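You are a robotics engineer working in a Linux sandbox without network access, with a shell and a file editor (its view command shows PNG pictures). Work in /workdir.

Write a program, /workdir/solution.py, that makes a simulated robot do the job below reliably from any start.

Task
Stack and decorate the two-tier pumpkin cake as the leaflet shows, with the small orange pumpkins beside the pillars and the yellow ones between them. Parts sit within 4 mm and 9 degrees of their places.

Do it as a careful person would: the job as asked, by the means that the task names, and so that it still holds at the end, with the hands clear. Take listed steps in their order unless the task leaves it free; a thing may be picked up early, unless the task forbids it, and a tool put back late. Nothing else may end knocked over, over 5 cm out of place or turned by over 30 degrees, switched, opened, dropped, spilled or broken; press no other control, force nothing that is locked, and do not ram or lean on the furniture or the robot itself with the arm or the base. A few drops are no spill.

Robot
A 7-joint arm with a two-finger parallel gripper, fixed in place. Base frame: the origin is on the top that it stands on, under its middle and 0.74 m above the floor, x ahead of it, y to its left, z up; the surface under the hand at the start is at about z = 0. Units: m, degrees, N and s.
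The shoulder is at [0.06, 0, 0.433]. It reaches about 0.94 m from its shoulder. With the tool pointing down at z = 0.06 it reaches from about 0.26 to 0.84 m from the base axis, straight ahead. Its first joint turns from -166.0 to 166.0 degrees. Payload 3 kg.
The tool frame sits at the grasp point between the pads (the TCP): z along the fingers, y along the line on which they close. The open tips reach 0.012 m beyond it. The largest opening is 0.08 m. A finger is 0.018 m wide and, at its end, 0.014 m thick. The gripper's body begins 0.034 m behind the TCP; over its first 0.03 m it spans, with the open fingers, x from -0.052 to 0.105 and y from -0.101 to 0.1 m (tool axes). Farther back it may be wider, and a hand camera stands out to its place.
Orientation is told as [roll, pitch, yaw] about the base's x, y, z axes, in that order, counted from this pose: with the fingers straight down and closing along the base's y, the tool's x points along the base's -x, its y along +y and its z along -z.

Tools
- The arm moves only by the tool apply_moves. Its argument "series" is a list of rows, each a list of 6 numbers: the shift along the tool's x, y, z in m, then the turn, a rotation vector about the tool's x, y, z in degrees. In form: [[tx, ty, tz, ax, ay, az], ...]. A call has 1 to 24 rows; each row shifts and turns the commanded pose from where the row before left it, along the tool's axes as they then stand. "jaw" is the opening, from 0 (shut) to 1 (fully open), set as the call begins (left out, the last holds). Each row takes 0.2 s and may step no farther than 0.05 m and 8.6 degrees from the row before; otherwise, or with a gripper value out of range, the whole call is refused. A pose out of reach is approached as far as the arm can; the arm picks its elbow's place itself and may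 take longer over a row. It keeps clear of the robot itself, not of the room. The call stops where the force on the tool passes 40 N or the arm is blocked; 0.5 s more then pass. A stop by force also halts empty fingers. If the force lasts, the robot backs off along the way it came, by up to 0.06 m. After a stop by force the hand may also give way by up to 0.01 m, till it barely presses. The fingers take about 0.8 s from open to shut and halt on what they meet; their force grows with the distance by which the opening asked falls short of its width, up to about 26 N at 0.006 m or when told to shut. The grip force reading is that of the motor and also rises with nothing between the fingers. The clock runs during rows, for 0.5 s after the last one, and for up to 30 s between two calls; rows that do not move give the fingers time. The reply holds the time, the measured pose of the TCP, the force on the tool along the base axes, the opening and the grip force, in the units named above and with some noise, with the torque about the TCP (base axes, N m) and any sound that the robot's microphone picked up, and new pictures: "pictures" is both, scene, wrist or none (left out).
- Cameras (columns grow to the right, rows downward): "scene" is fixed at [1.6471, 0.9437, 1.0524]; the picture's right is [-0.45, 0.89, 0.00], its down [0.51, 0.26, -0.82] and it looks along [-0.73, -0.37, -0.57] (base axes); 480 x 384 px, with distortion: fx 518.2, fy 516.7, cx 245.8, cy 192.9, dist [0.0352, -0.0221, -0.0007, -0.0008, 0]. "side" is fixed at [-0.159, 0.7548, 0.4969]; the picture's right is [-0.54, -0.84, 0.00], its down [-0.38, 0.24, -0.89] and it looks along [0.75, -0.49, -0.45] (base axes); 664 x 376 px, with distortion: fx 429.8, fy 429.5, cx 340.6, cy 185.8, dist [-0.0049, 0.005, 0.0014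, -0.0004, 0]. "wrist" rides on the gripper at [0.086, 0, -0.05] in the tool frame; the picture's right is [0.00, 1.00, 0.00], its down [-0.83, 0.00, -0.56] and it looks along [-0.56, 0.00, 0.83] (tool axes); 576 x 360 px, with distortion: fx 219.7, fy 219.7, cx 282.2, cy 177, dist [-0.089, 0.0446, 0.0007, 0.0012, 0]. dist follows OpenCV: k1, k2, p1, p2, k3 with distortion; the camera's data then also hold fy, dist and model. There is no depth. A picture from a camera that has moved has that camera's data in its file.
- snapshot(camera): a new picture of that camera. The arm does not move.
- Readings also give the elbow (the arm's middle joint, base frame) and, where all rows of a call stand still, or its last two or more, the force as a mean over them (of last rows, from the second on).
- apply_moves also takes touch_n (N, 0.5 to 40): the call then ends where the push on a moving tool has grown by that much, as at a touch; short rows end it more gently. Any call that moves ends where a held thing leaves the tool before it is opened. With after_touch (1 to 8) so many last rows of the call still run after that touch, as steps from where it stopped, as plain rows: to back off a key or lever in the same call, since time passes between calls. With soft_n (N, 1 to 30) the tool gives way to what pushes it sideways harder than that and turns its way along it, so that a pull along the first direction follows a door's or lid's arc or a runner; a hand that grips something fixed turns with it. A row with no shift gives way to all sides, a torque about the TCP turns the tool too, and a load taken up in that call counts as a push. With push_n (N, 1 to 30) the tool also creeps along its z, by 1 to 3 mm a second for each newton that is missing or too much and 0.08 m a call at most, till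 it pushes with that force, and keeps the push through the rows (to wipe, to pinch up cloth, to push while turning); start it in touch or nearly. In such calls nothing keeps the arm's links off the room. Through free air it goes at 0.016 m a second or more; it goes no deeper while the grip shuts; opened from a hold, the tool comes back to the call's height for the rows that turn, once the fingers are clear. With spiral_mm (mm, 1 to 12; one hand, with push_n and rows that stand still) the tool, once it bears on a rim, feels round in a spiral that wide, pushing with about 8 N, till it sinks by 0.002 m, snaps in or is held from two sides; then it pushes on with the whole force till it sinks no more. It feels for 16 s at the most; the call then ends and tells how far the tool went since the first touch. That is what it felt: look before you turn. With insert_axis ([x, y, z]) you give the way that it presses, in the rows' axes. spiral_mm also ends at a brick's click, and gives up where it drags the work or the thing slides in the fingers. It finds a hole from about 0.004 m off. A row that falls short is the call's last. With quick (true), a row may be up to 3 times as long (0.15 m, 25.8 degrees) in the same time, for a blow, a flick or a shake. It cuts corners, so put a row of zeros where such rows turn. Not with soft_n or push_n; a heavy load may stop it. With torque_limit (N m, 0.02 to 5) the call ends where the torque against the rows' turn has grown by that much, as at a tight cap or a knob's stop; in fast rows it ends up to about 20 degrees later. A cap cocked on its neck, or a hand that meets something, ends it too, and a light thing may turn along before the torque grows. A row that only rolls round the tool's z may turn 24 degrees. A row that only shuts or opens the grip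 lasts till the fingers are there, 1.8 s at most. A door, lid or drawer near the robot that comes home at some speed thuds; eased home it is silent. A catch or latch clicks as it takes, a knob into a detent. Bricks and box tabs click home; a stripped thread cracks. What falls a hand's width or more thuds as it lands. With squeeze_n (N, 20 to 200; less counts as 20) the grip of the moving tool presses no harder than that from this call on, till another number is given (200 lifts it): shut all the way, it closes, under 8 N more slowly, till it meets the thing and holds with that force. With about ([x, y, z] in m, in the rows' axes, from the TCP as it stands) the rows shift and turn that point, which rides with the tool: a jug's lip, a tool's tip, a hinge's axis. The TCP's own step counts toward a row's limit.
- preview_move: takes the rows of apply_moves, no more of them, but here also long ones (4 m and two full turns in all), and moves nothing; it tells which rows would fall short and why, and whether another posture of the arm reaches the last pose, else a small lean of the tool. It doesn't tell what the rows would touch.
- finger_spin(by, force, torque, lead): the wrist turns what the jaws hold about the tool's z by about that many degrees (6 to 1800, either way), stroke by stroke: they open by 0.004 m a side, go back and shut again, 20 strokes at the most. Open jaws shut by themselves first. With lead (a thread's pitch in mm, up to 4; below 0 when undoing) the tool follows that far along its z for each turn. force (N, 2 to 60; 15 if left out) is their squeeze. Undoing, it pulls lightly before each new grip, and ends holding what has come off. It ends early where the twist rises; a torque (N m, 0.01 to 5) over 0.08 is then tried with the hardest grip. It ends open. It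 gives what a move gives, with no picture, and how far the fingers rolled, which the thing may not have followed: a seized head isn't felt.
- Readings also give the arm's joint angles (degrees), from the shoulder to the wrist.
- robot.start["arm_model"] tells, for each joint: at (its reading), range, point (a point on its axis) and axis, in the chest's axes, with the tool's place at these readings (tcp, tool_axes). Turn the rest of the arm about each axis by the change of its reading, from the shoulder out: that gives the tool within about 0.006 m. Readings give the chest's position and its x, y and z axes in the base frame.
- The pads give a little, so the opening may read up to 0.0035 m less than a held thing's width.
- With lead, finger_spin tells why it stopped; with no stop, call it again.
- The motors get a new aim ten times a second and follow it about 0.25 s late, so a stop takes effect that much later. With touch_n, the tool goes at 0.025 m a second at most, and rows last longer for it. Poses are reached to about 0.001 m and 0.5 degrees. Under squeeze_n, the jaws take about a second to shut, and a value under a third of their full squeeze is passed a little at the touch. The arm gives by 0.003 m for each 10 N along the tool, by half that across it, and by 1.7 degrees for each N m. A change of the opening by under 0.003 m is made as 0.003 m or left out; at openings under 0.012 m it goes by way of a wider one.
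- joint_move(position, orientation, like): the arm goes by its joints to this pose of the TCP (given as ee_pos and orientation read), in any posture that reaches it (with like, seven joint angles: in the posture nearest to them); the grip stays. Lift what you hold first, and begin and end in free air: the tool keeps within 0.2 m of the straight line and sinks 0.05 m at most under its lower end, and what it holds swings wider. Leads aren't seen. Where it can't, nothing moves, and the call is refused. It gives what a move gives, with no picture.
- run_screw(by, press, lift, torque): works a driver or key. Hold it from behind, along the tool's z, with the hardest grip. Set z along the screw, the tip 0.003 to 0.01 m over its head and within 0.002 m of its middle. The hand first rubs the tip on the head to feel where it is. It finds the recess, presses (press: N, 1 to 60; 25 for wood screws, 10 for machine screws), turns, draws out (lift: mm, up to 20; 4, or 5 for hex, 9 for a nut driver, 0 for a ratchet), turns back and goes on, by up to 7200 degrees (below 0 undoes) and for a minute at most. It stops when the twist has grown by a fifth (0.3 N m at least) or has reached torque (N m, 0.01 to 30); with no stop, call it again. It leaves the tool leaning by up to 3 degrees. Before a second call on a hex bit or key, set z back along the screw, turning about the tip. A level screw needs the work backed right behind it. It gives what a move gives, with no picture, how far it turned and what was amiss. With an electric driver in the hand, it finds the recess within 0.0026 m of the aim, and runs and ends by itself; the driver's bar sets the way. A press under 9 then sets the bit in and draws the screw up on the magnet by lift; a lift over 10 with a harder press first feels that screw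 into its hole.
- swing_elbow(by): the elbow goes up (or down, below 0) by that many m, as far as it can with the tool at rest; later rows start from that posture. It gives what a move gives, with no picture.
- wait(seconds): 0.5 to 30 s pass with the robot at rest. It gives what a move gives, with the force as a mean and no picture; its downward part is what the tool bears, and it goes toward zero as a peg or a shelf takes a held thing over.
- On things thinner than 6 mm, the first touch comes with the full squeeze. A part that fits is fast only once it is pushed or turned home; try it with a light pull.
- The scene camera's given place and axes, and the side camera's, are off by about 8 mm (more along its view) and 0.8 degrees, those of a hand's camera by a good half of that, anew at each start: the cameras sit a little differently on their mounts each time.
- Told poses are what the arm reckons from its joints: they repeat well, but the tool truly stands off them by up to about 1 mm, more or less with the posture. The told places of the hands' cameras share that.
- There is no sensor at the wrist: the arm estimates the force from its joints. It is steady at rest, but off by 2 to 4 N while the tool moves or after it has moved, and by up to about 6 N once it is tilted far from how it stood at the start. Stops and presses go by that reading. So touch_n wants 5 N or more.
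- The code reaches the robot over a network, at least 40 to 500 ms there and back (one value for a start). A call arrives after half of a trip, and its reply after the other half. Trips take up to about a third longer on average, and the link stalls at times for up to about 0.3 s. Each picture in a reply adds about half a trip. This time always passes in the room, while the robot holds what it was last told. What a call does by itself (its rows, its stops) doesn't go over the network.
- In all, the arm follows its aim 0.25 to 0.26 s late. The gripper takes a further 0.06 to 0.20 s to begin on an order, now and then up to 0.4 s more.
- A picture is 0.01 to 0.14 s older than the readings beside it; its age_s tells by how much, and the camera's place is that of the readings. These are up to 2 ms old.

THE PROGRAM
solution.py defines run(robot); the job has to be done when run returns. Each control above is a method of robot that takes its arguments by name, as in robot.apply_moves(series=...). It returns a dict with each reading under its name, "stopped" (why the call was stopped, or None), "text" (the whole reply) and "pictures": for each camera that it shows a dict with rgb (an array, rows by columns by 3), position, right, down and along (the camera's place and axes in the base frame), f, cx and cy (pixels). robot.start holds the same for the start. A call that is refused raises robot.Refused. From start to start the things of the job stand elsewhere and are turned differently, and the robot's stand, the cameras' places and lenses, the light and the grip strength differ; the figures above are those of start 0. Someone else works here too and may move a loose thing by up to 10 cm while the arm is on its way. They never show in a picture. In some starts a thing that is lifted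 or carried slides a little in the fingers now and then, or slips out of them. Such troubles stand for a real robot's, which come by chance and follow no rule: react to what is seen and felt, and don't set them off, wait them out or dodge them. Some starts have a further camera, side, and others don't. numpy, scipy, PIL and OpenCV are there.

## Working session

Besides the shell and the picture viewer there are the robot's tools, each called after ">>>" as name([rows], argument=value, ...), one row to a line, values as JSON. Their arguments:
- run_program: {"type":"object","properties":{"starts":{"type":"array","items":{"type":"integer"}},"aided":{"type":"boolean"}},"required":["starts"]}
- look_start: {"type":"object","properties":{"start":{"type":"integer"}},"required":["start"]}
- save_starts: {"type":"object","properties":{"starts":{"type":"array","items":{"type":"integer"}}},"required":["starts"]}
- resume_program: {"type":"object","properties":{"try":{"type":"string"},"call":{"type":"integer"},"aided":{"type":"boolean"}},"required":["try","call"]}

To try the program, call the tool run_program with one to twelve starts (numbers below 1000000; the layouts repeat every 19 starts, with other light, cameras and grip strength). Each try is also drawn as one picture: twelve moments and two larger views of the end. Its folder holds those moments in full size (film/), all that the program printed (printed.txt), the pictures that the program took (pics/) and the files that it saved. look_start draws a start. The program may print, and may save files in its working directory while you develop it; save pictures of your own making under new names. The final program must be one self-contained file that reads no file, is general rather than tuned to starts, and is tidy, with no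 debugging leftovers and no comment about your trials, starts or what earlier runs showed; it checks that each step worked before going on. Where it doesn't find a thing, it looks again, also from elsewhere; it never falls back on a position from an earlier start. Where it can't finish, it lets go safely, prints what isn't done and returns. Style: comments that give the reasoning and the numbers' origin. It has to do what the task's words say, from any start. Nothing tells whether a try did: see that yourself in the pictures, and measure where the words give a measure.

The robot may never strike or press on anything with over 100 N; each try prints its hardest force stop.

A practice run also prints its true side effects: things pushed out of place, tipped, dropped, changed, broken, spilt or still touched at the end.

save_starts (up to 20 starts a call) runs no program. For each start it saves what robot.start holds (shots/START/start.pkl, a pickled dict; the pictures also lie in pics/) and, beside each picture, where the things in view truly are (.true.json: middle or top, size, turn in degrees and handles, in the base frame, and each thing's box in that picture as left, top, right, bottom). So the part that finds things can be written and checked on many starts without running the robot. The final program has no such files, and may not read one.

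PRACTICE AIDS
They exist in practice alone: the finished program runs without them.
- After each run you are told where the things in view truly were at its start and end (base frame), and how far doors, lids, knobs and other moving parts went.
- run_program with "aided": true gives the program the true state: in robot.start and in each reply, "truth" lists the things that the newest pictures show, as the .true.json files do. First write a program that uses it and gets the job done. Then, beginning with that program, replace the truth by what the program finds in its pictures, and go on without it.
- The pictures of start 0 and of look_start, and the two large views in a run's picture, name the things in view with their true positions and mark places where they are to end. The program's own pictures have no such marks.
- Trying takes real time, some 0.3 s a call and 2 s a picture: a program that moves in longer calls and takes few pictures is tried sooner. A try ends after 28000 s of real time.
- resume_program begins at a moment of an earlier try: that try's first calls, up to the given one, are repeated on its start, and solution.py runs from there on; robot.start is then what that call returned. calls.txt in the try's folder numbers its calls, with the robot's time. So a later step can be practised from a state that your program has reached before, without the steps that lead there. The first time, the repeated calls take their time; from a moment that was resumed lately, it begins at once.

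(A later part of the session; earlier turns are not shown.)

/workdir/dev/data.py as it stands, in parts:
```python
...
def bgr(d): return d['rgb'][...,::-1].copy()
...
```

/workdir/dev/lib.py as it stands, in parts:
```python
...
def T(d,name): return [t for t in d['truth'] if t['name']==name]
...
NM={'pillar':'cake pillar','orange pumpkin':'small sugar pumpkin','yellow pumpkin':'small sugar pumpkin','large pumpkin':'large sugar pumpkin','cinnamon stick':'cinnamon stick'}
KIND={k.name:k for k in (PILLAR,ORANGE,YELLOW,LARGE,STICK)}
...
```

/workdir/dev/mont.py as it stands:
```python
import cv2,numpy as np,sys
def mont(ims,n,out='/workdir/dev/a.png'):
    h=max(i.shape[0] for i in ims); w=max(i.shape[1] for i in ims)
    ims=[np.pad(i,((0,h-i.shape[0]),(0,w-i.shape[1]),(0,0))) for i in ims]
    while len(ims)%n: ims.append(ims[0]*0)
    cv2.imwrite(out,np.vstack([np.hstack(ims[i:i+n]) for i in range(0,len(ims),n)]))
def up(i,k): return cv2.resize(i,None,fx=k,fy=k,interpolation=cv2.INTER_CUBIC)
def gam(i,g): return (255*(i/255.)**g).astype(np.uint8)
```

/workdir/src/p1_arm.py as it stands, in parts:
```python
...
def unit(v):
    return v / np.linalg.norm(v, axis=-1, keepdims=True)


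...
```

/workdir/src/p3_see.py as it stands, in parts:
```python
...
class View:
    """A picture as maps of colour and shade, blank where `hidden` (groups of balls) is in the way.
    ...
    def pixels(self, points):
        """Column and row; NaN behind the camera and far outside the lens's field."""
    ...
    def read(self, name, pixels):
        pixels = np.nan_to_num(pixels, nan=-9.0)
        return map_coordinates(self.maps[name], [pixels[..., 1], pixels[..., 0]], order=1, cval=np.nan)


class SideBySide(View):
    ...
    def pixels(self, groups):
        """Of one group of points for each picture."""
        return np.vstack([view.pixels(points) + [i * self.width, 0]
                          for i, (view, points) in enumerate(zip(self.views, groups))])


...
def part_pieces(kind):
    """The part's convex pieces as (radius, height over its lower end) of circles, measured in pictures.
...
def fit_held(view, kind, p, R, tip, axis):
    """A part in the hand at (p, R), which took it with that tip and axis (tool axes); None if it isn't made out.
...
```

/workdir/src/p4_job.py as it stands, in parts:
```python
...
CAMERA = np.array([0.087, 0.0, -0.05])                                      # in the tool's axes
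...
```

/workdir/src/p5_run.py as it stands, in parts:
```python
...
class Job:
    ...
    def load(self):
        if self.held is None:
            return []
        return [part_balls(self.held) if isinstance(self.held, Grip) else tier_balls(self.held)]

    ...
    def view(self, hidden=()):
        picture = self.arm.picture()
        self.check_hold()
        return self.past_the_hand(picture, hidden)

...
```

```bash
cd /workdir; cat src/p0_kit.py; cat dev/t26.py; cat dev/lib.py dev/data.py | head -120
```

```text
# ----------------------------------------------------------------------------------- the kit

BOARD_TOP = 0.012
CAKE_TOP, CAKE_RADIUS = 0.078, 0.103                  # the large tier, with its piped edge
GOLD_TOP, GOLD_RADIUS = 0.004, 0.122                  # the card under it
PILLAR_RING, PUMPKIN_RING = 0.045, 0.081              # the circles that its holes lie on
PILLAR_HOLE, PICK_HOLE, PILLAR_MOUTH, STICK_HOLE = 0.0082, 0.0029, 0.005, 0.0045    # radii
PILLAR_TOP = 0.127
PEDESTAL_TOP, PEDESTAL_RADIUS = 0.052, 0.03
PLATE_RADIUS, PLATE_THICKNESS, PEG_LENGTH = 0.068, 0.004, 0.012
TIER_RADIUS, TIER_HEIGHT = 0.047, 0.054               # the small tier, from the plate's underside
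TIER_TOP = PILLAR_TOP + TIER_HEIGHT
SPONGE_HEIGHTS = (0.013, 0.024, 0.026, 0.028, 0.030, 0.042, 0.044)
CREAM_EDGES = ((0.016, 1), (0.0214, -1), (0.0333, 1), (0.0387, -1))     # height; +1: the cream is above
TIER_BOARD = ((-0.115, -0.1), (0.185, 0.1))           # corners, from the pedestal, x toward the pillars
LEAFLET_SIZE, LEAFLET_LEAN, LEAFLET_TOP = np.array([0.42, 0.308]), 30.5, 0.27    # the tallest thing
# Behind the leaflet's lower edge: the front and the underside of a wall shelf, and the wall.
SHELF, WALL = (0.18, 0.68), (0.33, 0.0)

# A part that stands upright in a holder and goes upright into a hole. foot, top, holder (its rim)
# and grip (the TCP) are heights while it is in the holder; `sunk` is how deep it goes into its hole.
# The grip is deep, with pad to spare if the part slides in it. Leans: pillars
# stand at the edge of the reach, so the fingers point outward; for pumpkins the hand leans away
# from the pillars and the camera looks down on the hole; the stick stands close under the robot's
# plate and is taken almost from the side, with the pads' front half (`short`).
Kind = namedtuple('Kind', 'name radius foot top holder grip short sunk opening leans')
PILLAR = Kind('pillar', 0.008, 0.012, 0.127, 0.027, 0.113, 0.0, 0.066, 0.036, (15, 25, 35))
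ORANGE = Kind('orange pumpkin', 0.0125, 0.014, 0.058, 0.034, 0.046, 0.0, 0.020, 0.040, (-15, -22))
YELLOW = ORANGE._replace(name='yellow pumpkin')
LARGE = Kind('large pumpkin', 0.022, 0.014, 0.068, 0.034, 0.052, 0.0, 0.020, 0.060, (-15, -25, -35))
STICK = Kind('cinnamon stick', 0.004, 0.012, 0.052, 0.027, 0.041, 0.004, 0.014, 0.020, (-40, -48, -55, -62))
RODS = (PILLAR, STICK)              # alike at both ends
HOLES = {PILLAR: PILLAR_HOLE, ORANGE: PICK_HOLE, YELLOW: PICK_HOLE, LARGE: PICK_HOLE, STICK: STICK_HOLE}
ON_PICK, ON_FLANK, ON_STEM = 66, 90, 136        # the tilts at which a fallen pumpkin comes to rest

# A hole in the large tier: the part that it takes, its circle and its azimuth from a pillar's hole.
Place = namedtuple('Place', 'kind ring angle')
PLACES = [Place(kind, ring, angle + offset)
          for kind, ring, offset in ((PILLAR, PILLAR_RING, 0), (ORANGE, PUMPKIN_RING, 0), (YELLOW, PUMPKIN_RING, 60))
          for angle in (0, 120, 240)]
TOPPINGS = [Place(LARGE, 0, 0), Place(STICK, 0, 0)]     # on the small tier, one in the other

Pose = namedtuple('Pose', 'middle yaw')


def seated_top(kind, height):
    """The height of a part's top when it stands in a hole whose rim is at `height`."""
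    return height - kind.sunk + kind.top - kind.foot


class Disc(Pose):
    """The large tier; yaw is the azimuth of a pillar's hole."""

    def hole(self, place):
        return at_height(self.middle + place.ring * heading(self.yaw + place.angle), CAKE_TOP)

from lib import *
import sys
# real sightings, and made-up slides: the "as taken" grip is moved back so that the part seems to have slid
res={}
for f in sorted(glob.glob('/workdir/runs/18[3789]_*/s*_sightheldpart.pkl')+glob.glob('/workdir/runs/19?_*/s*_sightheldpart.pkl')):
    d=load(f); name,tip,axis=d['held']; kind=KIND[name]
    if name[0] not in sys.argv[1] or kind in RODS and abs(axis@unit(CAMERA))>0.8 or '206/s009' in f or '206/s014' in f: continue
    p,R=d['ee_pos'],d['R']; view=View(d,d['mount']); L=kind.top-kind.foot; ts=T(d,NM[name]); mid=lambda t,a:t+a*L/2
    if not ts: continue
    t=min(ts,key=lambda t:np.linalg.norm(np.array(t['centre'])-mid(p+R@tip,R@axis)))
    for back in eval(sys.argv[2]):
        o=fit_held(view,kind,p,R,tip+back*axis,axis); e=np.linalg.norm((mid(o.tip,o.axis) if o else mid(p+R@(tip+back*axis),R@axis))-t['centre'])*1e3
        res.setdefault((name[:3],back),[]).append(e)
        if e>4 and not back: print(f[14:-18],name,round(e),o and o.share)
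for k,v in res.items(): print(k,len(v),np.percentile(v,[50,90,100]),(np.array(v)>4).sum())
import sys,time,warnings
exec(''.join(open(f'/workdir/src/{n}.py').read() for n in ('p1_arm','p0_kit','p2_plan','p3_see','p4_job')))
from data import *
np.set_printoptions(suppress=True,precision=2,linewidth=200)
def fingers(d):
    f=np.vstack([FINGER,[[x,y,-0.046,0.003] for x in(-0.009,0.009) for y in (0.014,0.03)]])+[0,d['w']/2,0,0.0015]
    return [posed(f*[1,s,1,1],d['ee_pos'],d['R']) for s in (1,-1)]
def V(d,mount=np.zeros(6)): return View(d,mount,fingers(d) if 'w' in d else ())
def T(d,name): return [t for t in d['truth'] if t['name']==name]
M=pickle.load(open('/workdir/dev/mounts.pkl','rb'))
NM={'pillar':'cake pillar','orange pumpkin':'small sugar pumpkin','yellow pumpkin':'small sugar pumpkin','large pumpkin':'large sugar pumpkin','cinnamon stick':'cinnamon stick'}
KIND={k.name:k for k in (PILLAR,ORANGE,YELLOW,LARGE,STICK)}
def patch(d,v,P,r=30,k=3,text=''):
    u=v.pixels(P); im=up(cv2.getRectSubPix(bgr(d),(2*r,2*r),tuple(map(float,u))),k); cv2.drawMarker(im,(r*k,r*k),(0,255,0),0,8,1)
    cv2.putText(im,text,(2,12),0,0.45,(0,0,255),1); return im
import pickle,glob,cv2,numpy as np
from mont import *
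def files(s,tag='*'): return sorted(glob.glob(f'/workdir/runs/06[56]_start{s}/s???_{tag}.pkl'))
def load(f):
    d=pickle.load(open(f,'rb')); d['rgb']=cv2.imdecode(d['png'],1); return d
def shots(s,tag='*'): return [load(f) for f in files(s,tag)]
def start(s): return pickle.load(open(f'/workdir/shots/{s}/start.pkl','rb'))
def bgr(d): return d['rgb'][...,::-1].copy()
def rs(run,n):
    d=load(glob.glob(f'/workdir/runs/{run}/s{n:03d}_*.pkl')[0]); return d
def show(items,n=3,k=1):
    ims=[]
    for run,i in items:
        d=rs(run,i); im=up(bgr(d),k) if k!=1 else bgr(d); cv2.putText(im,f"{run} {i} {d['tag']}",(2,14),0,0.5,(0,0,255),1); ims.append(im)
    mont(ims,n)
```

```bash
cd /workdir; sed -n 1,66p src/p3_see.py; sed -n 84,209p src/p3_see.py; sed -n 223,374p src/p3_see.py
```

```text
# ------------------------------------------------------------------------------------ seeing

def ramp(x, low, high):
    return np.clip((x - low) / (high - low), 0, 1)


def circle(radius, z, count=12):
    a = np.linspace(0, 2 * np.pi, count, endpoint=False)
    return np.c_[radius * np.cos(a), radius * np.sin(a), np.full(count, z)]


class View:
    """A picture as maps of colour and shade, blank where `hidden` (groups of balls) is in the way.

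    Colours are judged by warmth, (R - B) / (R + B), which doesn't change with the light's
    strength: blue boards -0.3, white 0.05, icing 0.15, wood 0.3, sponge 0.5, sugar pumpkins 0.65.
    """

    def __init__(self, picture, mount=np.zeros(6), hidden=()):
        self.told = np.array(picture['position']), np.array([picture[k] for k in ('right', 'down', 'along')]).T
        self.focal, self.centre = np.array([picture['f'], picture['fy']]), np.array([picture['cx'], picture['cy']])
        self.distortion = np.array(picture['dist'], float)
        self.remount(mount)
        rgb = cv2.GaussianBlur(picture['rgb'].astype(np.float32), (0, 0), 0.6) + 2
        for balls in hidden:
            corners = (balls[:, None, :3] + balls[:, None, 3:] * np.vstack([self.axes.T, -self.axes.T])).reshape(-1, 3)
            outline = self.pixels(corners)
            outline = outline[np.isfinite(outline[:, 0])].astype(np.int32)
            if len(outline):
                cv2.fillConvexPoly(rgb, cv2.convexHull(outline), (np.nan,) * 3)
        red, green, blue = np.moveaxis(rgb, 2, 0)
        grey, warmth = rgb.mean(axis=2), (red - blue) / (red + blue)
        neutral = ramp(warmth, -0.12, -0.04) * ramp(warmth, 0.28, 0.21)
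        self.maps = {
            'blue': ramp(warmth, -0.05, -0.15), 'warm': ramp(warmth, 0.02, 0.14),
            'vivid': ramp(warmth, 0.40, 0.50), 'neutral': neutral,
            'pale': neutral * ramp(grey / np.nanpercentile(grey, 85), 0.5, 0.7),
            'red': ramp(green / red, 0.72, 0.60),               # orange 0.5, sponge 0.55, yellow 0.8
            'shade': -np.log(grey) / 0.5,                       # a hole is at least 0.5 darker in the log
            # Linear in the picture's values, so that a blurred edge stays in its place.
            'gloom': -grey, 'sugar': 0.6 * red - blue * 1.4, 'cinnamon': red - blue, 'bluish': blue - red,
            'sponge': red * 0.7 - green, 'R': red, 'G': green, 'B': blue}

    def remount(self, mount):
        """`mount`: how far the camera sits off its told place and axes (rad), in its own axes."""
        origin, axes = self.told
        self.origin, self.axes = origin + axes @ mount[:3], axes @ Rotation.from_rotvec(mount[3:]).as_matrix()

    def pixels(self, points):
        """Column and row; NaN behind the camera and far outside the lens's field."""
        local = (np.asarray(points) - self.origin) @ self.axes
        depth = np.where(local[..., 2] > 0.4 * np.linalg.norm(local, axis=-1), local[..., 2], np.nan)
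        x, y = local[..., 0] / depth, local[..., 1] / depth
        k1, k2, p1, p2, k3 = self.distortion
        rr = x * x + y * y
        k = 1 + rr * (k1 + rr * (k2 + rr * k3))
        return np.stack([x * k + 2 * p1 * x * y + p2 * (rr + 2 * x * x),
                         y * k + p1 * (rr + 2 * y * y) + 2 * p2 * x * y], axis=-1) * self.focal + self.centre

    def read(self, name, pixels):
        pixels = np.nan_to_num(pixels, nan=-9.0)
        return map_coordinates(self.maps[name], [pixels[..., 1], pixels[..., 0]], order=1, cval=np.nan)




def across(z, radius, count=10):
    """Points on a circle that faces the camera."""
    return np.c_[np.zeros((count, 2)), np.full(count, z), circle(radius, 0, count)[:, :2]]


def along(heights, offsets=(0.0,)):
    """Points on an upright line, or to both sides of it."""
    return np.array([[0, 0, z, s, 0] for z in heights for s in offsets])


def match(view, pattern, poses):
    """How well the pattern fits at each pose (x, y, yaw), from 0 to 1: the product of its terms."""
    scores = np.ones(len(poses))

    def mean(name, points, poses):
        c, s = np.cos(np.radians(poses[:, 2:])), np.sin(np.radians(poses[:, 2:]))
        x, y, z = points[:, :3].T
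        world = np.stack([poses[:, :1] + c * x - s * y, poses[:, 1:2] + s * x + c * y, z + 0 * c], axis=-1)
        if points.shape[1] == 5:
            sight = unit(world - view.origin)
            level = unit(np.cross(sight, UP) + 1e-9)
            world = world + points[:, 3:4] * level + points[:, 4:5] * np.cross(level, sight)
        values = view.read(name, view.pixels(world))
        seen = np.isfinite(values).sum(axis=1)
        return np.where(seen >= 0.3 * len(points), np.nansum(values, axis=1) / seen.clip(1), np.nan)

    for name, inner, outer, enough in pattern:
        alive = np.flatnonzero(scores > 0.05)
        for some in np.array_split(alive, len(alive) // 4000 + 1):
            contrast = mean(name, inner, poses[some]) - (0 if outer is None else mean(name, outer, poses[some]))
            scores[some] *= np.tanh(1.5 * np.nan_to_num(contrast).clip(0) / enough) / np.tanh(1.5)
    return scores


def grid(middle, reach, step, yaws=(0.0,)):
    ticks = np.arange(-round(reach / step), round(reach / step) + 1) * step
    return np.stack(np.meshgrid(middle[0] + ticks, middle[1] + ticks, yaws), axis=-1).reshape(-1, 3)


def search(view, pattern, poses, step, turn=0.0, least=0.25, spacing=0.03, count=1):
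    """The best poses that lie `spacing` apart, each refined; a list of (place, yaw, score)."""
    scores, found = match(view, pattern, poses), []
    while len(found) < count and len(scores) and scores.max() > 0.6 * least:
        pose = poses[scores.argmax()]
        scores[np.hypot(*(poses[:, :2] - pose[:2]).T) < spacing] = 0
        for fraction in (0.5, 0.25):
            near = grid(pose, 2 * fraction * step, fraction * step, pose[2] + np.unique(turn * fraction * np.arange(-2, 3)))
            fits = match(view, pattern, near)
            pose = near[fits > 0.98 * fits.max() - 1e-9].mean(axis=0)
        if fits.max() > least:
            found.append((at_height(pose, 0), pose[2], fits.max()))
    return sorted(found, key=lambda f: -f[2])


def steepness(view, name, pixels, normals, span):
    """Quarter-pixel steps across each edge, and how steeply the map falls there.

    With no map named, any change of colour counts.
    """
    steps = np.arange(-span - 1.5, span + 1.6, 0.25)
    falls = [-gaussian_filter1d(view.read(name, pixels[:, None] + steps[:, None] * normals[:, None]), 2, order=1)
             for name in ([name] if name else 'RGB')]
    return steps[6:-6], (falls[0] if name else np.linalg.norm(falls, axis=0) / 3 ** 0.5)[:, 6:-6]


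def fit_edges(view, name, outline, spreads, span):
    """Moves a model till its edges lie where the map falls most steeply outward.

    outline(x) gives pixels and outward normals for the offsets x, whose likely sizes are `spreads`.
    Returns x and the share of the edge points that found their edge, or (None, 0).
    """
    spreads = np.array(spreads)
    x = np.zeros(len(spreads))
    for span in (span, min(span, 3.0), 2.0):
        pixels, normals = outline(x)
        steps, falls = steepness(view, name, pixels, normals, span)
        seen = np.isfinite(falls).all(axis=1)
        if seen.sum() < 0.4 * len(seen):
            return None, 0.0
        falls = falls[seen]
        peaks = falls.max(axis=1)
        top = (falls - 0.7 * peaks[:, None]).clip(0) * (np.abs(steps - steps[falls.argmax(axis=1), None]) < 2)
        offsets = top @ steps / (top.sum(axis=1) + 1e-9)
        clear = peaks > max(0.6, 0.2 * np.median(peaks))        # 0.6 a quarter pixel is twice the grain
        slopes = np.stack([((outline(x + 0.1 * s)[0] - pixels) * normals).sum(axis=1)[seen] / 0.1
                           for s in np.diag(spreads)], axis=1)
        change, tolerance = np.zeros(len(x)), span
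        for _ in range(8):
            weights = clear / (1 + ((offsets - slopes @ change) / tolerance) ** 2) ** 2 / 0.5 ** 2
            change = np.linalg.solve(slopes.T * weights @ slopes + np.eye(len(x)),
                                     slopes.T * weights @ offsets - x / spreads)
            tolerance = max(1.0, 0.7 * tolerance)
        x = x + change * spreads
    return x, np.mean(clear & (np.abs(offsets - slopes @ change) < 1.2))


def edge_normals(pixels, beside, beyond):
    """Outward normals, given a second pixel on each edge and one outside it."""
    normals = unit((beside - pixels) @ [[0, 1], [-1, 0]])
    return normals * np.sign((normals * (beyond - pixels)).sum(axis=1, keepdims=True))


COMPASS = circle(1, 0, 28)[:, :2]


def fit_body(view, name, cloud, moves, spread):
    """The outline of a convex body, which may be off by `spread` along each of the vectors `moves`.

    Returns the shift, or None if the picture doesn't show that outline there in about its size.
    """
    pixels = view.pixels(cloud)
    if not np.isfinite(pixels).all():
        return None
    extremes = cloud[(pixels @ COMPASS.T).argmax(axis=0)]
    size = np.ptp(pixels, axis=0).min() / 2
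    scale = view.focal[0] / np.linalg.norm(cloud.mean(axis=0) - view.origin)
    x, share = fit_edges(view, name, lambda x: (view.pixels(extremes + x[1:] @ moves) + x[0] * COMPASS, COMPASS),
                         [1.0] + [spread] * len(moves), np.clip(spread * scale, 2.0, max(2.5, size)))
    return x[1:] @ moves if share > 0.65 and abs(x[0]) < 0.8 + 0.15 * size else None


LEVEL = np.eye(3)[:2]


# ------------------------------------------------------------------------- finding the things

def belly(kind):
    """The height of a pumpkin's middle in its holder, and half its height without the stem."""
    top = kind.top - (0.004 if kind is not LARGE else 0.0)
    return (kind.holder + top) / 2, (top - kind.holder) / 2


def part_cloud(kind):
    """What gives a part's outline, as it stands in its holder, and the map that shows it."""
    if kind is PILLAR:
        return 'gloom', circle(PILLAR_MOUTH, kind.top, 72)
    if kind is STICK:
        return 'cinnamon', np.vstack([circle(kind.radius, z, 48) for z in (kind.holder, kind.top)])
    middle, half = belly(kind)
    return 'sugar', np.vstack([circle(kind.radius * np.cos(a), middle + half * np.sin(a), 48)
                               for a in np.linspace(-1.5, 1.5, 25)])


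def part_pattern(kind):
    if kind is PILLAR:
        shaft = np.linspace(0.05, 0.11, 4)
        return [Term('shade', circle(0.002, kind.top, 4), circle(0.0065, kind.top, 8)),
                Term('neutral', along(shaft), along(shaft, (-0.012, 0.012))),
                Term('blue', circle(0.016, kind.holder - 0.008, 8), None, 0.6)]
    if kind is STICK:
        return [Term('warm', along((0.038, 0.044, 0.05), (-0.001, 0.001)), across(0.044, 0.011)),
                Term('blue', along((0.035, 0.045), (-0.008, 0.008)))]
    middle = belly(kind)[0]
    return [Term('vivid', across(middle, 0.65 * kind.radius), across(middle, 1.3 * kind.radius))]


def pumpkin_pattern(kind, z, quarters=1):
    """On any ground; `z` is the height of its middle. Judged by quarters, it must stand out all round."""
    inner, outer = (np.split(across(z, share * kind.radius, 12), quarters) for share in (0.7, 1.3))
    return [Term('vivid', across(z, 0.65 * kind.radius))] + [Term('sugar', *pair, 40.0) for pair in zip(inner, outer)]


def pumpkin_kind(view, shape, middle):
    """Tells the small ones apart by their colour; other kinds stay as they are."""
    if shape not in (ORANGE, YELLOW):
        return shape
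    return ORANGE if np.nanmedian(view.read('red', view.pixels(middle + circle(0.008, 0.005)))) > 0.5 else YELLOW


def find_parts(view, kind, poses, count):
    """Parts of that shape in their holders; a list of (kind, place)."""
    name, cloud = part_cloud(kind)
    found = []
    for place, _, _ in search(view, part_pattern(kind), poses, 0.003, least=0.75, spacing=0.02, count=count + 2):
        shift = fit_body(view, name, cloud + place, LEVEL, 0.003)
        if shift is not None and all(apart(place + shift, other) > 0.015 for _, other in found):
            found.append((pumpkin_kind(view, kind, at_height(place + shift, belly(kind)[0])), place + shift))
    return found[:count]


def part_pieces(kind):
    """The part's convex pieces as (radius, height over its lower end) of circles, measured in pictures.

    The body comes first, then the mouth, end face, hole or stem, then a pumpkin's pick.
    """
    length = kind.top - kind.foot
    if kind is PILLAR:
        return [[(0.0068, 0.0), (0.0078, 0.003), (0.0078, length)], [(PILLAR_MOUTH, length)]]
    if kind is STICK:
        return [[(0.0032, 0.0), (0.003, length)], [(0.003, length)]]
    middle, half = belly(kind)
    body = [((kind.radius + 0.0003) * (1 - abs(s) ** 2.2) ** (1 / 2.2), middle - kind.foot + half * s)
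            for s in np.sin(np.linspace(-1.5, 1.5, 19))]
    crown = [(0.004, length - 0.001)] if kind is LARGE else [(0.002, length - 0.004), (0.0015, length)]
    return [body, crown, [(0.001, 0.0), (0.002, 0.002), (0.002, kind.sunk)]]


def part_edges(view, kind, tip, frame):
    """Points on the visible outlines of the pieces, and their normals in the picture."""
    points, normals, body = [], [], None
    for piece in part_pieces(kind):
        cloud = tip + np.vstack([circle(radius, height, 36) for radius, height in piece]) @ frame
        pixels = view.pixels(cloud).astype(np.float32)
        if not np.isfinite(pixels).all():
            return None
        corners = (pixels @ COMPASS.T).argmax(axis=0)
        edges = list(zip(cloud[corners], COMPASS))
        for a, b in zip(corners, np.roll(corners, -1)):         # long straight sides, a point in 10 pixels
            side = pixels[b] - pixels[a]
            edges += [(point, unit(side[::-1] * [1, -1]))
                      for point in np.linspace(cloud[a], cloud[b], int(np.hypot(*side) / 10) + 1)[1:-1]]
        in_front = piece[0][1] > kind.sunk and (view.origin - cloud[0]) @ frame[2] > 0
        for point, normal in edges:
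            if body is None or in_front or cv2.pointPolygonTest(body, view.pixels(point).tolist(), True) < -1.5:
                points.append(point)
                normals.append(normal)
        body = cv2.convexHull(pixels) if body is None else body
    return np.array(points), np.array(normals)


def part_frame(axis, side):
    across_it = unit(np.cross(side, axis))
    return np.array([across_it, np.cross(axis, across_it), axis])


def clearest(views, kind, guesses, count):
    """Those of the guesses (lower end, axis) whose outlines lie on the most edges."""
    def clarity(view, tip, axis):
        edges = part_edges(view, kind, tip, part_frame(axis, view.axes[:, 0]))
        if not edges:
            return 0.0
        return np.tanh(np.nan_to_num(steepness(view, None, view.pixels(edges[0]), edges[1], 1.0)[1]).max(axis=1) / 2).mean()

    return sorted(guesses, key=lambda guess: -sum(clarity(view, *guess) for view in views))[:count]


PartFit = namedtuple('PartFit', 'tip axis share')


def fit_part(views, kind, guess, side, pivot, spreads):
    """A part in any pose and before any ground, by its outlines; `share` is 0 if they aren't there.

    The guess (lower end, axis) may be off by two pixels, and by `spreads`: across, toward `side`,
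    along its axis, and turned (rad) about the first two at `pivot` over its lower end.
    """
    tip, frame = guess[0], part_frame(guess[1], side)
    centre, edges = tip + pivot * frame[2], [part_edges(view, kind, tip, frame) for view in views]
    if not all(edges):
        return PartFit(*guess[:2], 0.0)
    both, normals = SideBySide(views), np.vstack([normals for _, normals in edges])

    def moved(points, x):
        return centre + x[:3] @ frame + Rotation.from_rotvec(x[3:] @ frame[:2]).apply(points - centre)

    x, share = fit_edges(both, None, lambda x: (both.pixels([moved(points, x) for points, _ in edges]), normals),
                         spreads, 3.0)
    end, ahead = moved(np.array([tip, tip + frame[2]]), np.zeros(5) if x is None else x)
    return PartFit(end, ahead - end, share)


def fit_held(view, kind, p, R, tip, axis):
    """A part in the hand at (p, R), which took it with that tip and axis (tool axes); None if it isn't made out.

    Slid and pitched along the line of sight it looks much the same, so a change has to earn its
    place: by a tenth more of the outline for each 15 mm that the tip would have moved.
    """
    slides = np.arange(-0.002, kind.top - kind.grip + 0.012, 0.001)
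    pitches = np.degrees(0.003 / (kind.top - kind.foot)) * np.arange(-4, 5)
    guesses = [(p + R @ turned('y', pitch) @ (tip - slide * axis), R @ turned('y', pitch) @ axis)
               for slide, pitch in itertools.product(slides, pitches)]
    fits = [fit_part([view], kind, guess, R[:, 1], -tip @ axis, [0.001, 0.0007, 0.002, 0.01, 0.04])
            for guess in [(p + R @ tip, R @ axis)] + clearest([view], kind, guesses, 3)]
    best = max(fits, key=lambda fit: fit.share - np.linalg.norm(fit.tip - p - R @ tip) / 0.15)
    return best if best.share > 0.6 else None
```

```bash
cd /workdir; sed -n 1,80p src/p5_run.py; sed -n 191,238p src/p5_run.py; sed -n 297,443p src/p5_run.py; sed -n 599,661p src/p5_run.py
```

```text
# ----------------------------------------------------------------------------------- the job

class Job:
    ATTEMPTS = 7        # at each step; a fallen part may take four of them

    def __init__(self, robot):
        self.robot, self.arm, self.table = robot, Arm(robot), Table()
        self.planner = Planner(self.arm)
        self.mount, self.calibrated = np.zeros(6), False
        self.held = None        # a Grip or a HeldTier
        self.origin = None      # the Way by which the held thing was taken, up to the last pose passed
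        self.lost_at = None     # where a part left the hand, till it has been looked for
        self.doubted = []       # where a part seemed to wait, but didn't
        self.sandwich, self.strength = SANDWICH, 26.0       # the full squeeze; each grip tells it anew

    # ------------------------------------------------------------------------------ moving

    def load(self):
        if self.held is None:
            return []
        return [part_balls(self.held) if isinstance(self.held, Grip) else tier_balls(self.held)]

    def check_hold(self):
        """A hard part keeps the jaws apart (the pads give by up to 5 mm); the soft tier is checked by sight."""
        grip, width = self.held, self.arm.width
        if not isinstance(grip, Grip) or -0.006 < width - 2 * grip.kind.radius < 0.003:
            return
        if grip.kind not in (ORANGE, YELLOW) or not 0.001 < width < 0.005:
            self.held, self.lost_at = None, self.arm.p
            raise Trouble(f'the {grip.kind.name} is not in the fingers')
        if not grip.by_stem:        # its body has slid past the pads, which takes 2 cm
            self.held = grip._replace(tip=self.origin.note.tip - 0.02 * grip.axis, by_stem=True)
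            raise Trouble(f'the {grip.kind.name} hangs by its stem')

    def follow(self, motion):
        """A stop for a lost thing also comes when it has only slid; then the move goes on."""
        for _ in range(3):
            stopped = motion()
            self.check_hold()
            if not stopped:
                return
            if 'left the tool' not in stopped:
                break
            if isinstance(self.held, HeldTier) and self.sandwich_force() < 0.3 * SANDWICH_FORCE:
                self.held = None
                raise Trouble('the small tier slipped out of the grip')
        raise Trouble(f'the arm was stopped ({stopped})')

    def go(self, p, R, **options):
        self.follow(lambda: self.arm.move(p, R, **options))

    def plan(self, ways, obstacles, what, least=0.001):
        way = self.planner.best(ways, obstacles, least)
        if way is None:
            raise Trouble(f'there is no free way to {what}')
        return way

    def travel(self, way):
        balls = np.vstack([hand_balls(self.arm.width), *self.load()])
        self.follow(lambda: self.planner.travel(way, self.table.obstacles(), balls, bool(self.held)))

    def back_off(self):
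        """Out from between things after a step has failed; a hand that is high up is clear already."""
        arm = self.arm
        if self.table.obstacles().gap(posed(np.vstack([hand_balls(arm.width), *self.load()]), arm.p, arm.R)) < 0.01:
            arm.move(arm.p + 0.04 * (UP if self.held else way_out(arm.R)), arm.R, step=0.005)

    # ----------------------------------------------------------------------------- looking

    def past_the_hand(self, picture, hidden=()):
        carried = finger_balls(self.arm.width) + self.load()
        return View(picture, self.mount, [posed(balls, self.arm.p, self.arm.R) for balls in carried] + list(hidden))

    def view(self, hidden=()):
        picture = self.arm.picture()
        self.check_hold()
        return self.past_the_hand(picture, hidden)

    # ------------------------------------------------------------------- the upright parts

    def pick(self, kind):
        table, arm = self.table, self.arm
        least = -0.002 if kind is STICK else 0.001      # under the robot's plate a finger may have to brush it
        options = [(self.planner.best(pick_ways(kind, spot), table.obstacles(skip=spot), least), spot)
                   for other, spot in table.waiting if other is kind]
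        way, spot = min(options, key=lambda option: option[0].cost if option[0] else np.inf)
        if way is None:
            self.doubt(spot, f'there is no free way to the {kind.name}')
        arm.jaws(kind.opening)
        self.travel(way)
        # Measured again from the very posture that takes it, so that the arm's own errors cancel.
        found = find_parts(self.view(), kind, grid(spot, 0.006, 0.003), 1)
        if not found or found[0][0] is not kind or apart(found[0][1], spot) > 0.006:
            self.doubt(spot, f'the {kind.name} is not where it was')
        table.waiting = [entry for entry in table.waiting if entry[1] is not spot]
        table.holders.append((kind, spot))
        self.take(way._replace(poses=[(p + found[0][1] - spot, R) for p, R in way.poses]))

    def doubt(self, spot, why):
        """What is taken for a waiting part a second time, and again isn't one, may be a fallen one."""
        self.table.waiting = [entry for entry in self.table.waiting if entry[1] is not spot]
        if any(apart(spot, other) < 0.02 for other in self.doubted):
            self.lost_at = spot
        self.doubted.append(spot)
        raise Trouble(why)

    def take(self, way, fallen=False):
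        """Beside a fallen part the fingers feel their way, and may meet the ground a little early."""
        arm, kind, (grasp, R) = self.arm, way.note.kind, way.poses[2]
        self.go(*way.poses[1])
        if fallen:
            arm.move(grasp, R, step=0.003, touch_n=10)
            if np.linalg.norm(grasp - arm.p) > 0.005:
                raise Trouble(f'the fingers did not get down beside the {kind.name}')
            way = way._replace(note=way.note._replace(tip=way.note.tip + R.T @ (grasp - arm.p)))
            for opening in np.linspace(way.note.opening, 2 * kind.radius + 0.003, 3)[1:]:
                arm.jaws(opening)       # a finger that arrives at full speed flings it away
        else:
            self.go(grasp, R, step=0.008)
        arm.jaws(0.0, squeeze_n=20 if kind is STICK else 200)       # the full squeeze cracks cinnamon
        self.held, self.origin = way.note, way
        self.check_hold()
        self.strength = arm.squeeze
        self.go(*way.poses[3], step=0.006)
        self.go(*way.poses[4])

            raise Trouble(f'the {kind.name} could not be taken the right way round')

    def laying_way(self):
        """To the roomiest spot from which the held part can be taken well, else to any."""
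        things = self.table.obstacles(floor=0.0)
        pairs = sorted(laying_ways(self.held, self.table.patches, self.arm.p),
                       key=lambda pair: -min(map(things.gap_along, pair)))
        for ways in pairs + [pair[:1] for pair in pairs]:
            if all(self.planner.best([way], things) for way in ways[::-1]):
                return ways[0]
        return None

    def check_holder(self):
        """A part that slips on the way up may drop straight back into its holder."""
        kind, spot = self.table.holders[-1]
        way = self.planner.best(pick_ways(kind, spot), self.table.obstacles(skip=spot), -0.002)
        if way and apart(self.lost_at, spot) < 0.03:
            self.arm.jaws(kind.opening)
            self.travel(way)
            if find_parts(self.view(), kind, grid(spot, 0.003, 0.003), 1):
                self.table.waiting.append(self.table.holders.pop())
                self.lost_at = None

    def sight_held_part(self):
        """Measures the part in the grip, where it may have slid or turned; returns a view of what lies beyond it."""
        arm, picture = self.arm, self.arm.picture()
        self.check_hold()
        view, (kind, tip, axis, *_) = View(picture, self.mount), self.origin.note
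        if kind in RODS and abs(axis @ unit(CAMERA)) > 0.8:     # seen end on, it shows neither a slide nor a turn
            return self.past_the_hand(picture)
        fit = fit_held(view, kind, arm.p, arm.R, tip, axis)
        if fit:
            # The lean is measured to 2.5 degrees only, and a pillar that is set by that much binds in its hole.
            seen = arm.R.T @ fit.axis
            axis = next((known for known in (self.held.axis, axis) if known @ seen > np.cos(np.radians(4))), seen)
            self.held = self.held._replace(tip=arm.R.T @ (fit.tip - arm.p), axis=axis)
        return self.past_the_hand(picture)

    def sight_hole(self, view, place):
        """The hole as this picture has it; one that doesn't show is inferred from the nearest marks."""
        table = self.table
        hole = table.hole(place)
        if unit(view.origin - hole)[2] < 0.5:       # at so flat a look, a mm of height counts as two ahead
            return None
        if not place.ring:
            return find_hole(view, hole, HOLES[place.kind], 0.005)
        marks = sight_marks(view, table.cake, table.filled)
        if place in marks or not marks:
            return marks.get(place)
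        return hole + np.average([at_height(p - table.hole(other), 0) for other, p in marks.items()], axis=0,
                                 weights=[(apart(p, hole) + 0.02) ** -2 for p in marks.values()])

    def setting_way(self, place):
        table, hole = self.table, self.table.hole(place)
        return self.planner.best(set_ways(self.held, hole, table.top(hole)), table.obstacles(sink=hole[2]))

    def come_over(self, place):
        """Brings the held part to its hole; returns the hole and the tool's axes.

        Part and hole are measured in one picture, so that the camera's errors are the same for both.
        """
        table, confirmed = self.table, False
        for _ in range(4):
            expected, planned, way = table.hole(place), self.held, self.setting_way(place)
            if way is None:
                raise Trouble('there is no free way to the hole')
            self.travel(way)
            hole = self.sight_hole(self.sight_held_part(), place)
            if self.held.axis is not planned.axis:
                continue        # the hand has to lean otherwise, and needs room for that
            if hole is not None or confirmed:
                return expected if hole is None else hole, upright(self.held, way.note)
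            self.locate_cake()
            confirmed = apart(table.hole(place), expected) < 0.003
        raise Trouble('the hole was not found')

    def enters(self, over, R):
        """Sinks the tip 8 mm, feeling at rest after each step, as the force is unsteady on the move.

        A tip beside the hole meets 1.5 to 3 N for each mm, so these steps end under the 7 N that dent.
        """
        arm = self.arm
        self.go(over + 0.002 * UP, R, step=0.004, rest=2)
        force, sag = arm.force[2], arm.p[2] - over[2] - 0.002
        for depth in (-0.0003, 0.001, 0.0023, 0.0037, 0.0055, 0.008):
            self.go(over - depth * UP, R, rest=2)
            if arm.force[2] - force > 3.2 or arm.p[2] - (over[2] - depth) - sag > 0.0015:
                self.go(over + 0.005 * UP, R)
                return False
        return True

    def set_in(self, place):
        """Returns whether the part is then seen in its place."""
        table, arm, kind = self.table, self.arm, place.kind
        hole, R = self.come_over(place)
        aim = hole - R @ self.held.tip
        self.go(aim + 0.02 * UP, R, step=0.01)
        self.follow(lambda: arm.align(aim + 0.008 * UP, R, self.held.tip))
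        tries = aim + NEAR_MISSES @ turned('z', azimuth_of(np.cross(R[:, 1], UP))).T
        over = next((p for p in tries if self.enters(p, R)), None)
        if over is None:
            raise Trouble(f'the {kind.name} did not go into its hole')
        depth = sinking(self.held, over, R, table.top(table.hole(place)))
        arm.move(over - depth * UP, R, step=0.005, touch_n=6)
        self.check_hold()
        # From 2 cm deep on it is guided, and slips on when let go; a slide in the grip makes the depth less sure.
        if over[2] - arm.p[2] < min(depth / 2, 0.02 + np.linalg.norm(self.held.tip - self.origin.note.tip)):
            self.go(over + 0.008 * UP, R, step=0.005)
            raise Trouble(f'the {kind.name} stuck in its hole')
        self.held = None
        arm.jaws(kind.opening - 0.004 * (kind is not STICK))
        table.filled.add(place)
        if not place.ring:
            table.stacked.append((kind.radius, seated_top(kind, hole[2])))
        self.go(arm.aim[0] - 0.03 * R[:, 2], R, step=0.01)
        self.go(arm.aim[0] + 0.03 * UP, R)
        return stands_in(self.view(), kind, hole)

    def confirm(self, place):
        """Looks from elsewhere. A hole counts as taken, and is kept clear of, till it is seen empty."""
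        table, kind, earlier = self.table, place.kind, []
        hole = table.hole(place)
        for _ in range(3):
            view = self.look_at(hole + circle(0.04, 0.02), 0.2, (30, 40), earlier)
            if stands_in(view, kind, hole):
                return
            if find_hole(view, hole, HOLES[kind], 0.002) is not None:
                table.filled.remove(place)
                del table.stacked[len(table.stacked) - (not place.ring):]
                self.lost_at = hole
                break
        raise Trouble(f'the {kind.name} does not stand in its hole')

    def add_part(self, place):
        if place in self.table.filled:
            return self.confirm(place)
        if self.lost_at is not None and self.table.holders:
            self.check_holder()
        if self.held is None and self.lost_at is None and any(kind is place.kind for kind, _ in self.table.waiting):
            self.pick(place.kind)
        elif self.held is None:
            self.pick_up(place)
        if not self.set_in(place):
            self.confirm(place)

    # ---------------------------------------------------------------------- the small tier

    # ---------------------------------------------------------------------------- the whole

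    def put_back(self):
        """Takes the held part back to its holder; one that had fallen is laid down so that it can be taken better."""
        arm, planned = self.arm, self.origin.note
        poses = [(p - R @ (self.held.tip - planned.tip), R) for p, R in self.origin.poses]
        (grasp, R), lifted, shift = poses[2], poses[3][0], NEAR_MISSES[0]
        if np.linalg.norm(arm.p - grasp) > 0.008:       # else it has hardly left its place
            self.travel(self.plan([Way(0.0, poses[-1:], self.origin.balls[-1:])], self.table.obstacles(), 'put it down', -0.01))
            for shift in NEAR_MISSES:
                self.go(lifted + shift, R, step=0.006)
                arm.move(grasp + shift, R, step=0.002, touch_n=10)
                if arm.p[2] < grasp[2] + 0.006:
                    break
        self.held, self.lost_at = None, None if (R @ planned.axis)[2] > 0.9 else arm.p
        arm.jaws(planned.opening)
        for p, R in poses[1::-1]:
            self.go(p + shift, R, step=0.005)

    def get_clear(self, empty_handed):
        if isinstance(self.held, HeldTier):
            self.return_tier()
        if self.held and self.held.by_stem:
            self.put_back()
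        self.back_off()
        if self.held and empty_handed:
            self.put_back()

    def attempt(self, step, *arguments):
        """After a trouble everything is looked at anew, as things may have been moved; a lost part is sought first."""
        for failures in range(self.ATTEMPTS):
            try:
                if failures:
                    self.get_clear(empty_handed=failures % 2 == 0)
                if (failures or not self.table.patches) and self.lost_at is None:
                    self.survey()
                return step(*arguments)
            except Exception as trouble:    # also a refused call, or a picture that upsets a fit
                last = trouble
        raise Trouble(last)

    def give_up(self, trouble):
        try:
            self.get_clear(empty_handed=True)
        except Exception as further:
            print(f'Could not put the held thing back: {further}.')
        left = [place.kind.name for place in PLACES + TOPPINGS if place not in self.table.filled]
        print(f'Stopped: {trouble}. Not done:', ', '.join(left + ['small tier'] * (not self.table.stacked)))

    def run(self):
        self.glance()
        try:
            for place in PLACES:
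                self.attempt(self.add_part, place)
            self.attempt(self.stack_tier)
            for place in TOPPINGS:
                self.attempt(self.add_part, place)
        except Trouble as trouble:
            self.give_up(trouble)


def run(robot):
    Job(robot).run()
```

```bash
cd /workdir/dev; cat > t50.py <<'E'
from lib import *
fs=sorted(glob.glob('/workdir/runs/19[068]_*/s*_sightheldpart.pkl'))
ims=[];seen=set()
for f in fs:
    d=load(f); name,tip,axis=d['held']
    if name!='pillar': continue
    run=f.split('/')[3]
    special=('198_start223/s014' in f or '198_start232/s016' in f)
    if run in seen and not special: continue
    seen.add(run)
    p,R=d['ee_pos'],d['R']; v=View(d,d['mount'])
    top=p+R@(tip+axis*0.115)
    u=v.pixels(top)
    im=bgr(d)[170:360,232:332].copy(); im=up(im,2)
    cv2.putText(im,run[9:]+' '+f[-22:-18],(2,12),0,0.45,(0,0,255),1)
    cv2.drawMarker(im,(int((u[0]-232)*2),int((u[1]-170)*2)),(0,255,0),0,8,1)
    ims.append(im)
print(len(ims))
mont(ims[:21],7)
E
python t50.py
```

```text
21
```

View /workdir/dev/a.png

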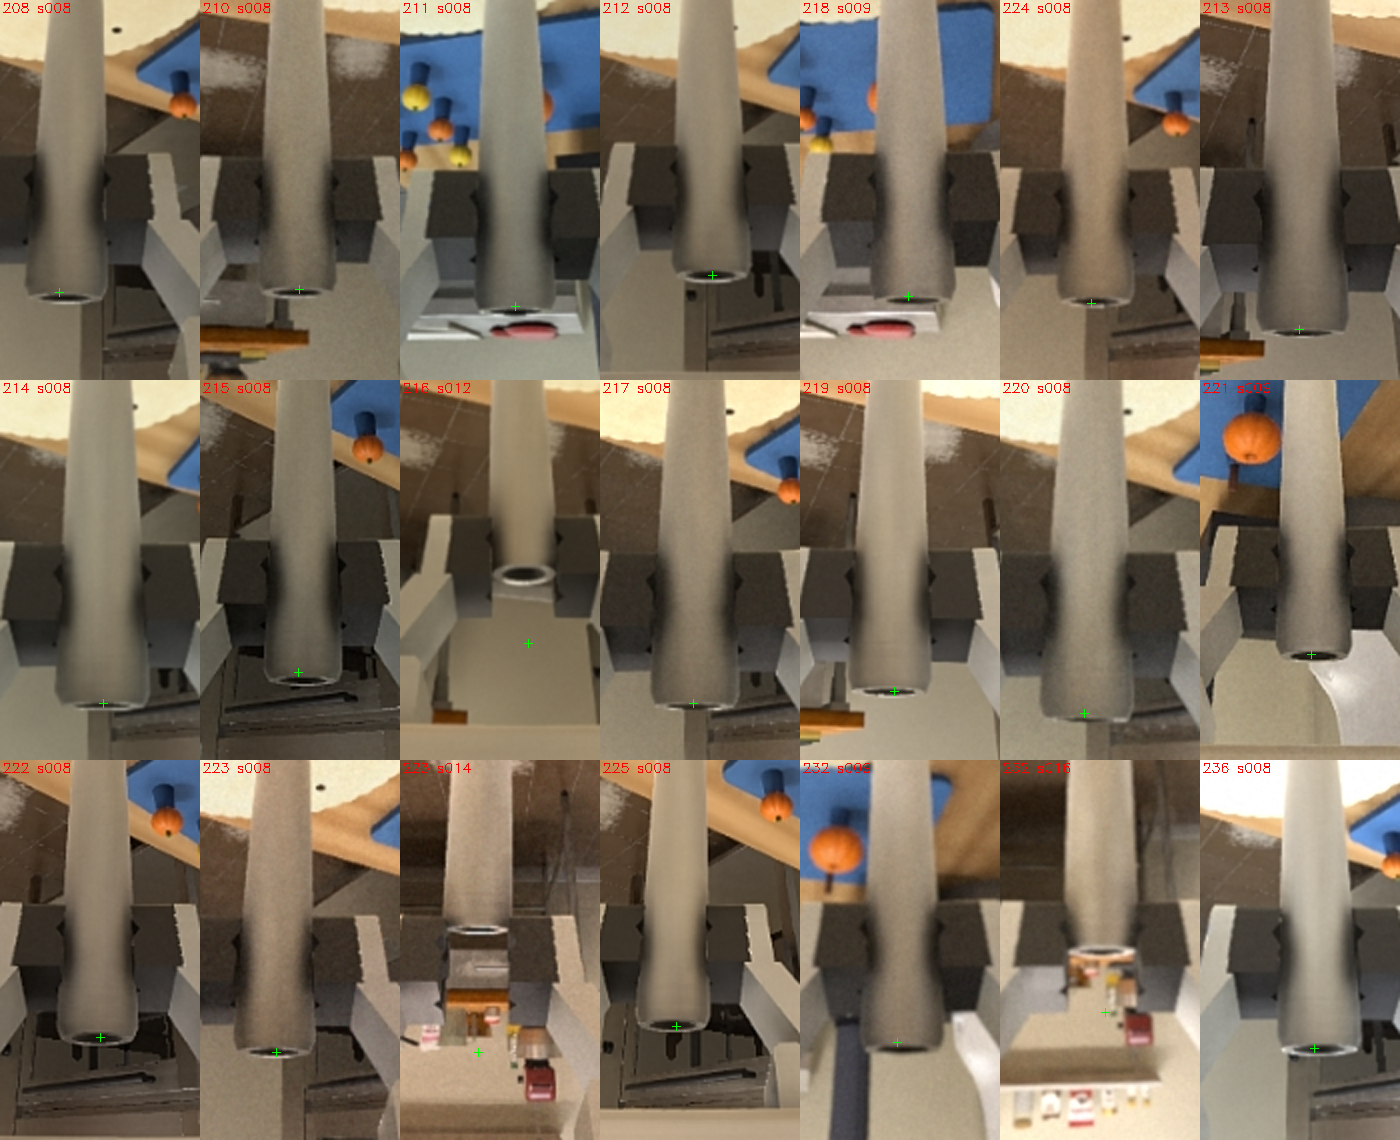

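```bash
cd /workdir/dev; cat > t51.py <<'E'
from lib import *
import matplotlib
E
python -c "import matplotlib" 2>&1 | tail -1
cat > t51.py <<'E'
from lib import *
def profile(view,kind,tip,axis):
    """steepness of the colour along the side that faces the camera"""
    L=kind.top-kind.foot
    toward=unit(np.cross(np.cross(axis,view.origin-tip),axis)); side=np.cross(axis,toward)
    r=part_pieces(kind)[0][-1][0]
    arc=np.array([r*(np.cos(a)*toward+np.sin(a)*side) for a in np.radians([-24,-12,0,12,24])])
    slides=np.arange(0.032,-0.004,-0.0001)
    px=view.pixels(tip+(L-slides)[:,None,None]*axis+arc)
    vals=np.stack([np.log(view.read(c,px)) for c in 'RGB'],-1)
    g=np.linalg.norm(gaussian_filter1d(vals,3,axis=0,order=1,mode='nearest'),axis=-1)/3**.5*10   # per mm
    return slides,np.median(g,axis=1)
rows=[]
fs=sorted(glob.glob('/workdir/runs/18[3789]_*/s*_sightheldpart.pkl')+glob.glob('/workdir/runs/19?_*/s*_sightheldpart.pkl'))
out=[]
for f in fs:
    d=load(f); name,tip,axis=d['held']
    if name!='pillar': continue
    kind=KIND[name]; p,R=d['ee_pos'],d['R']; v=View(d,d['mount'])
    if abs(axis@unit(CAMERA))>0.8: continue
    s,g=profile(v,kind,p+R@tip,R@axis)
    ts=T(d,NM[name]); L=0.115
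    t=min(ts,key=lambda t:np.linalg.norm(np.array(t['centre'])-(p+R@(tip+axis*L/2)))) if ts else None
    tr=-(np.array(t['centre'])-(p+R@(tip+axis*L/2)))@(R@axis) if t else np.nan
    inner=g[s>tr+0.002]; edge=g[np.abs(s-tr)<0.0015]
    out.append((f[14:-18],tr*1e3,np.nanmax(inner) if len(inner) else np.nan,np.nanmax(edge) if len(edge) else np.nan,s[np.argmax(g>0.12)]*1e3))
a=np.array([o[1:] for o in out]); print(len(a))
print('inner',np.nanpercentile(a[:,1],[50,90,99,100]),'edge',np.nanpercentile(a[:,2],[0,2,10,50]))
for o in out:
    if abs(o[1])>2 or o[2]>0.08 or abs(o[4]-o[1])>2: print(o[0],np.round(o[1:],2))
E
python t51.py
```

```text
ModuleNotFoundError: No module named 'matplotlib'
119
inner [0.03 0.05 0.07 0.27] edge [0.19 0.27 0.44 0.92]
188_start203/s015 [18.49  0.03  0.86 18.  ]
189_start206/s009 [-18.69   0.04    nan  32.  ]
189_start206/s014 [-19.33   0.03    nan  32.  ]
196_start216/s012 [13.5   0.02  1.07 14.2 ]
198_start223/s014 [24.5   0.05  0.54 24.4 ]
198_start223/s021 [24.98  0.05  0.19 24.1 ]
198_start232/s015 [17.1   0.04  0.58 17.2 ]
198_start232/s016 [11.78  0.05  0.55 13.2 ]
198_start232/s023 [10.3   0.27  0.67 13.  ]
```

```bash
cd /workdir/dev; cat > t52.py <<'E'
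from lib import *
fs=sorted(glob.glob('/workdir/runs/18[3789]_*/s*_sightheldpart.pkl')+glob.glob('/workdir/runs/19?_*/s*_sightheldpart.pkl'))
ims=[];big=[]
for f in fs:
    d=load(f); name,tip,axis=d['held']
    if name=='pillar': continue
    kind=KIND[name];L=kind.top-kind.foot
    p,R=d['ee_pos'],d['R']; v=View(d,d['mount'])
    ts=T(d,NM[name]); c=p+R@(tip+axis*L/2)
    t=min(ts,key=lambda t:np.linalg.norm(np.array(t['centre'])-c)) if ts else None
    off=R.T@(np.array(t['centre'])-c) if t else np.zeros(3)
    if name[0]=='c' or np.linalg.norm(off)>0.003:
        u=v.pixels(p)
        im=up(cv2.getRectSubPix(bgr(d),(90,140),(float(u[0]),float(u[1]-25))),2)
        o=fit_held(v,kind,p,R,tip,axis); e=np.linalg.norm(((o.tip+o.axis*L/2) if o else c)-t['centre'])*1e3 if t else -1
        cv2.putText(im,f[14:17]+' '+f[23:26]+' '+f[-22:-18],(2,12),0,0.45,(0,0,255),1)
        cv2.putText(im,f'off {np.linalg.norm(off)*1e3:.0f} err {e:.0f}',(2,28),0,0.45,(0,0,255),1)
        ims.append(im)
print(len(ims))
mont(ims[-32:],8)
E
python t52.py
```

```text
33
```

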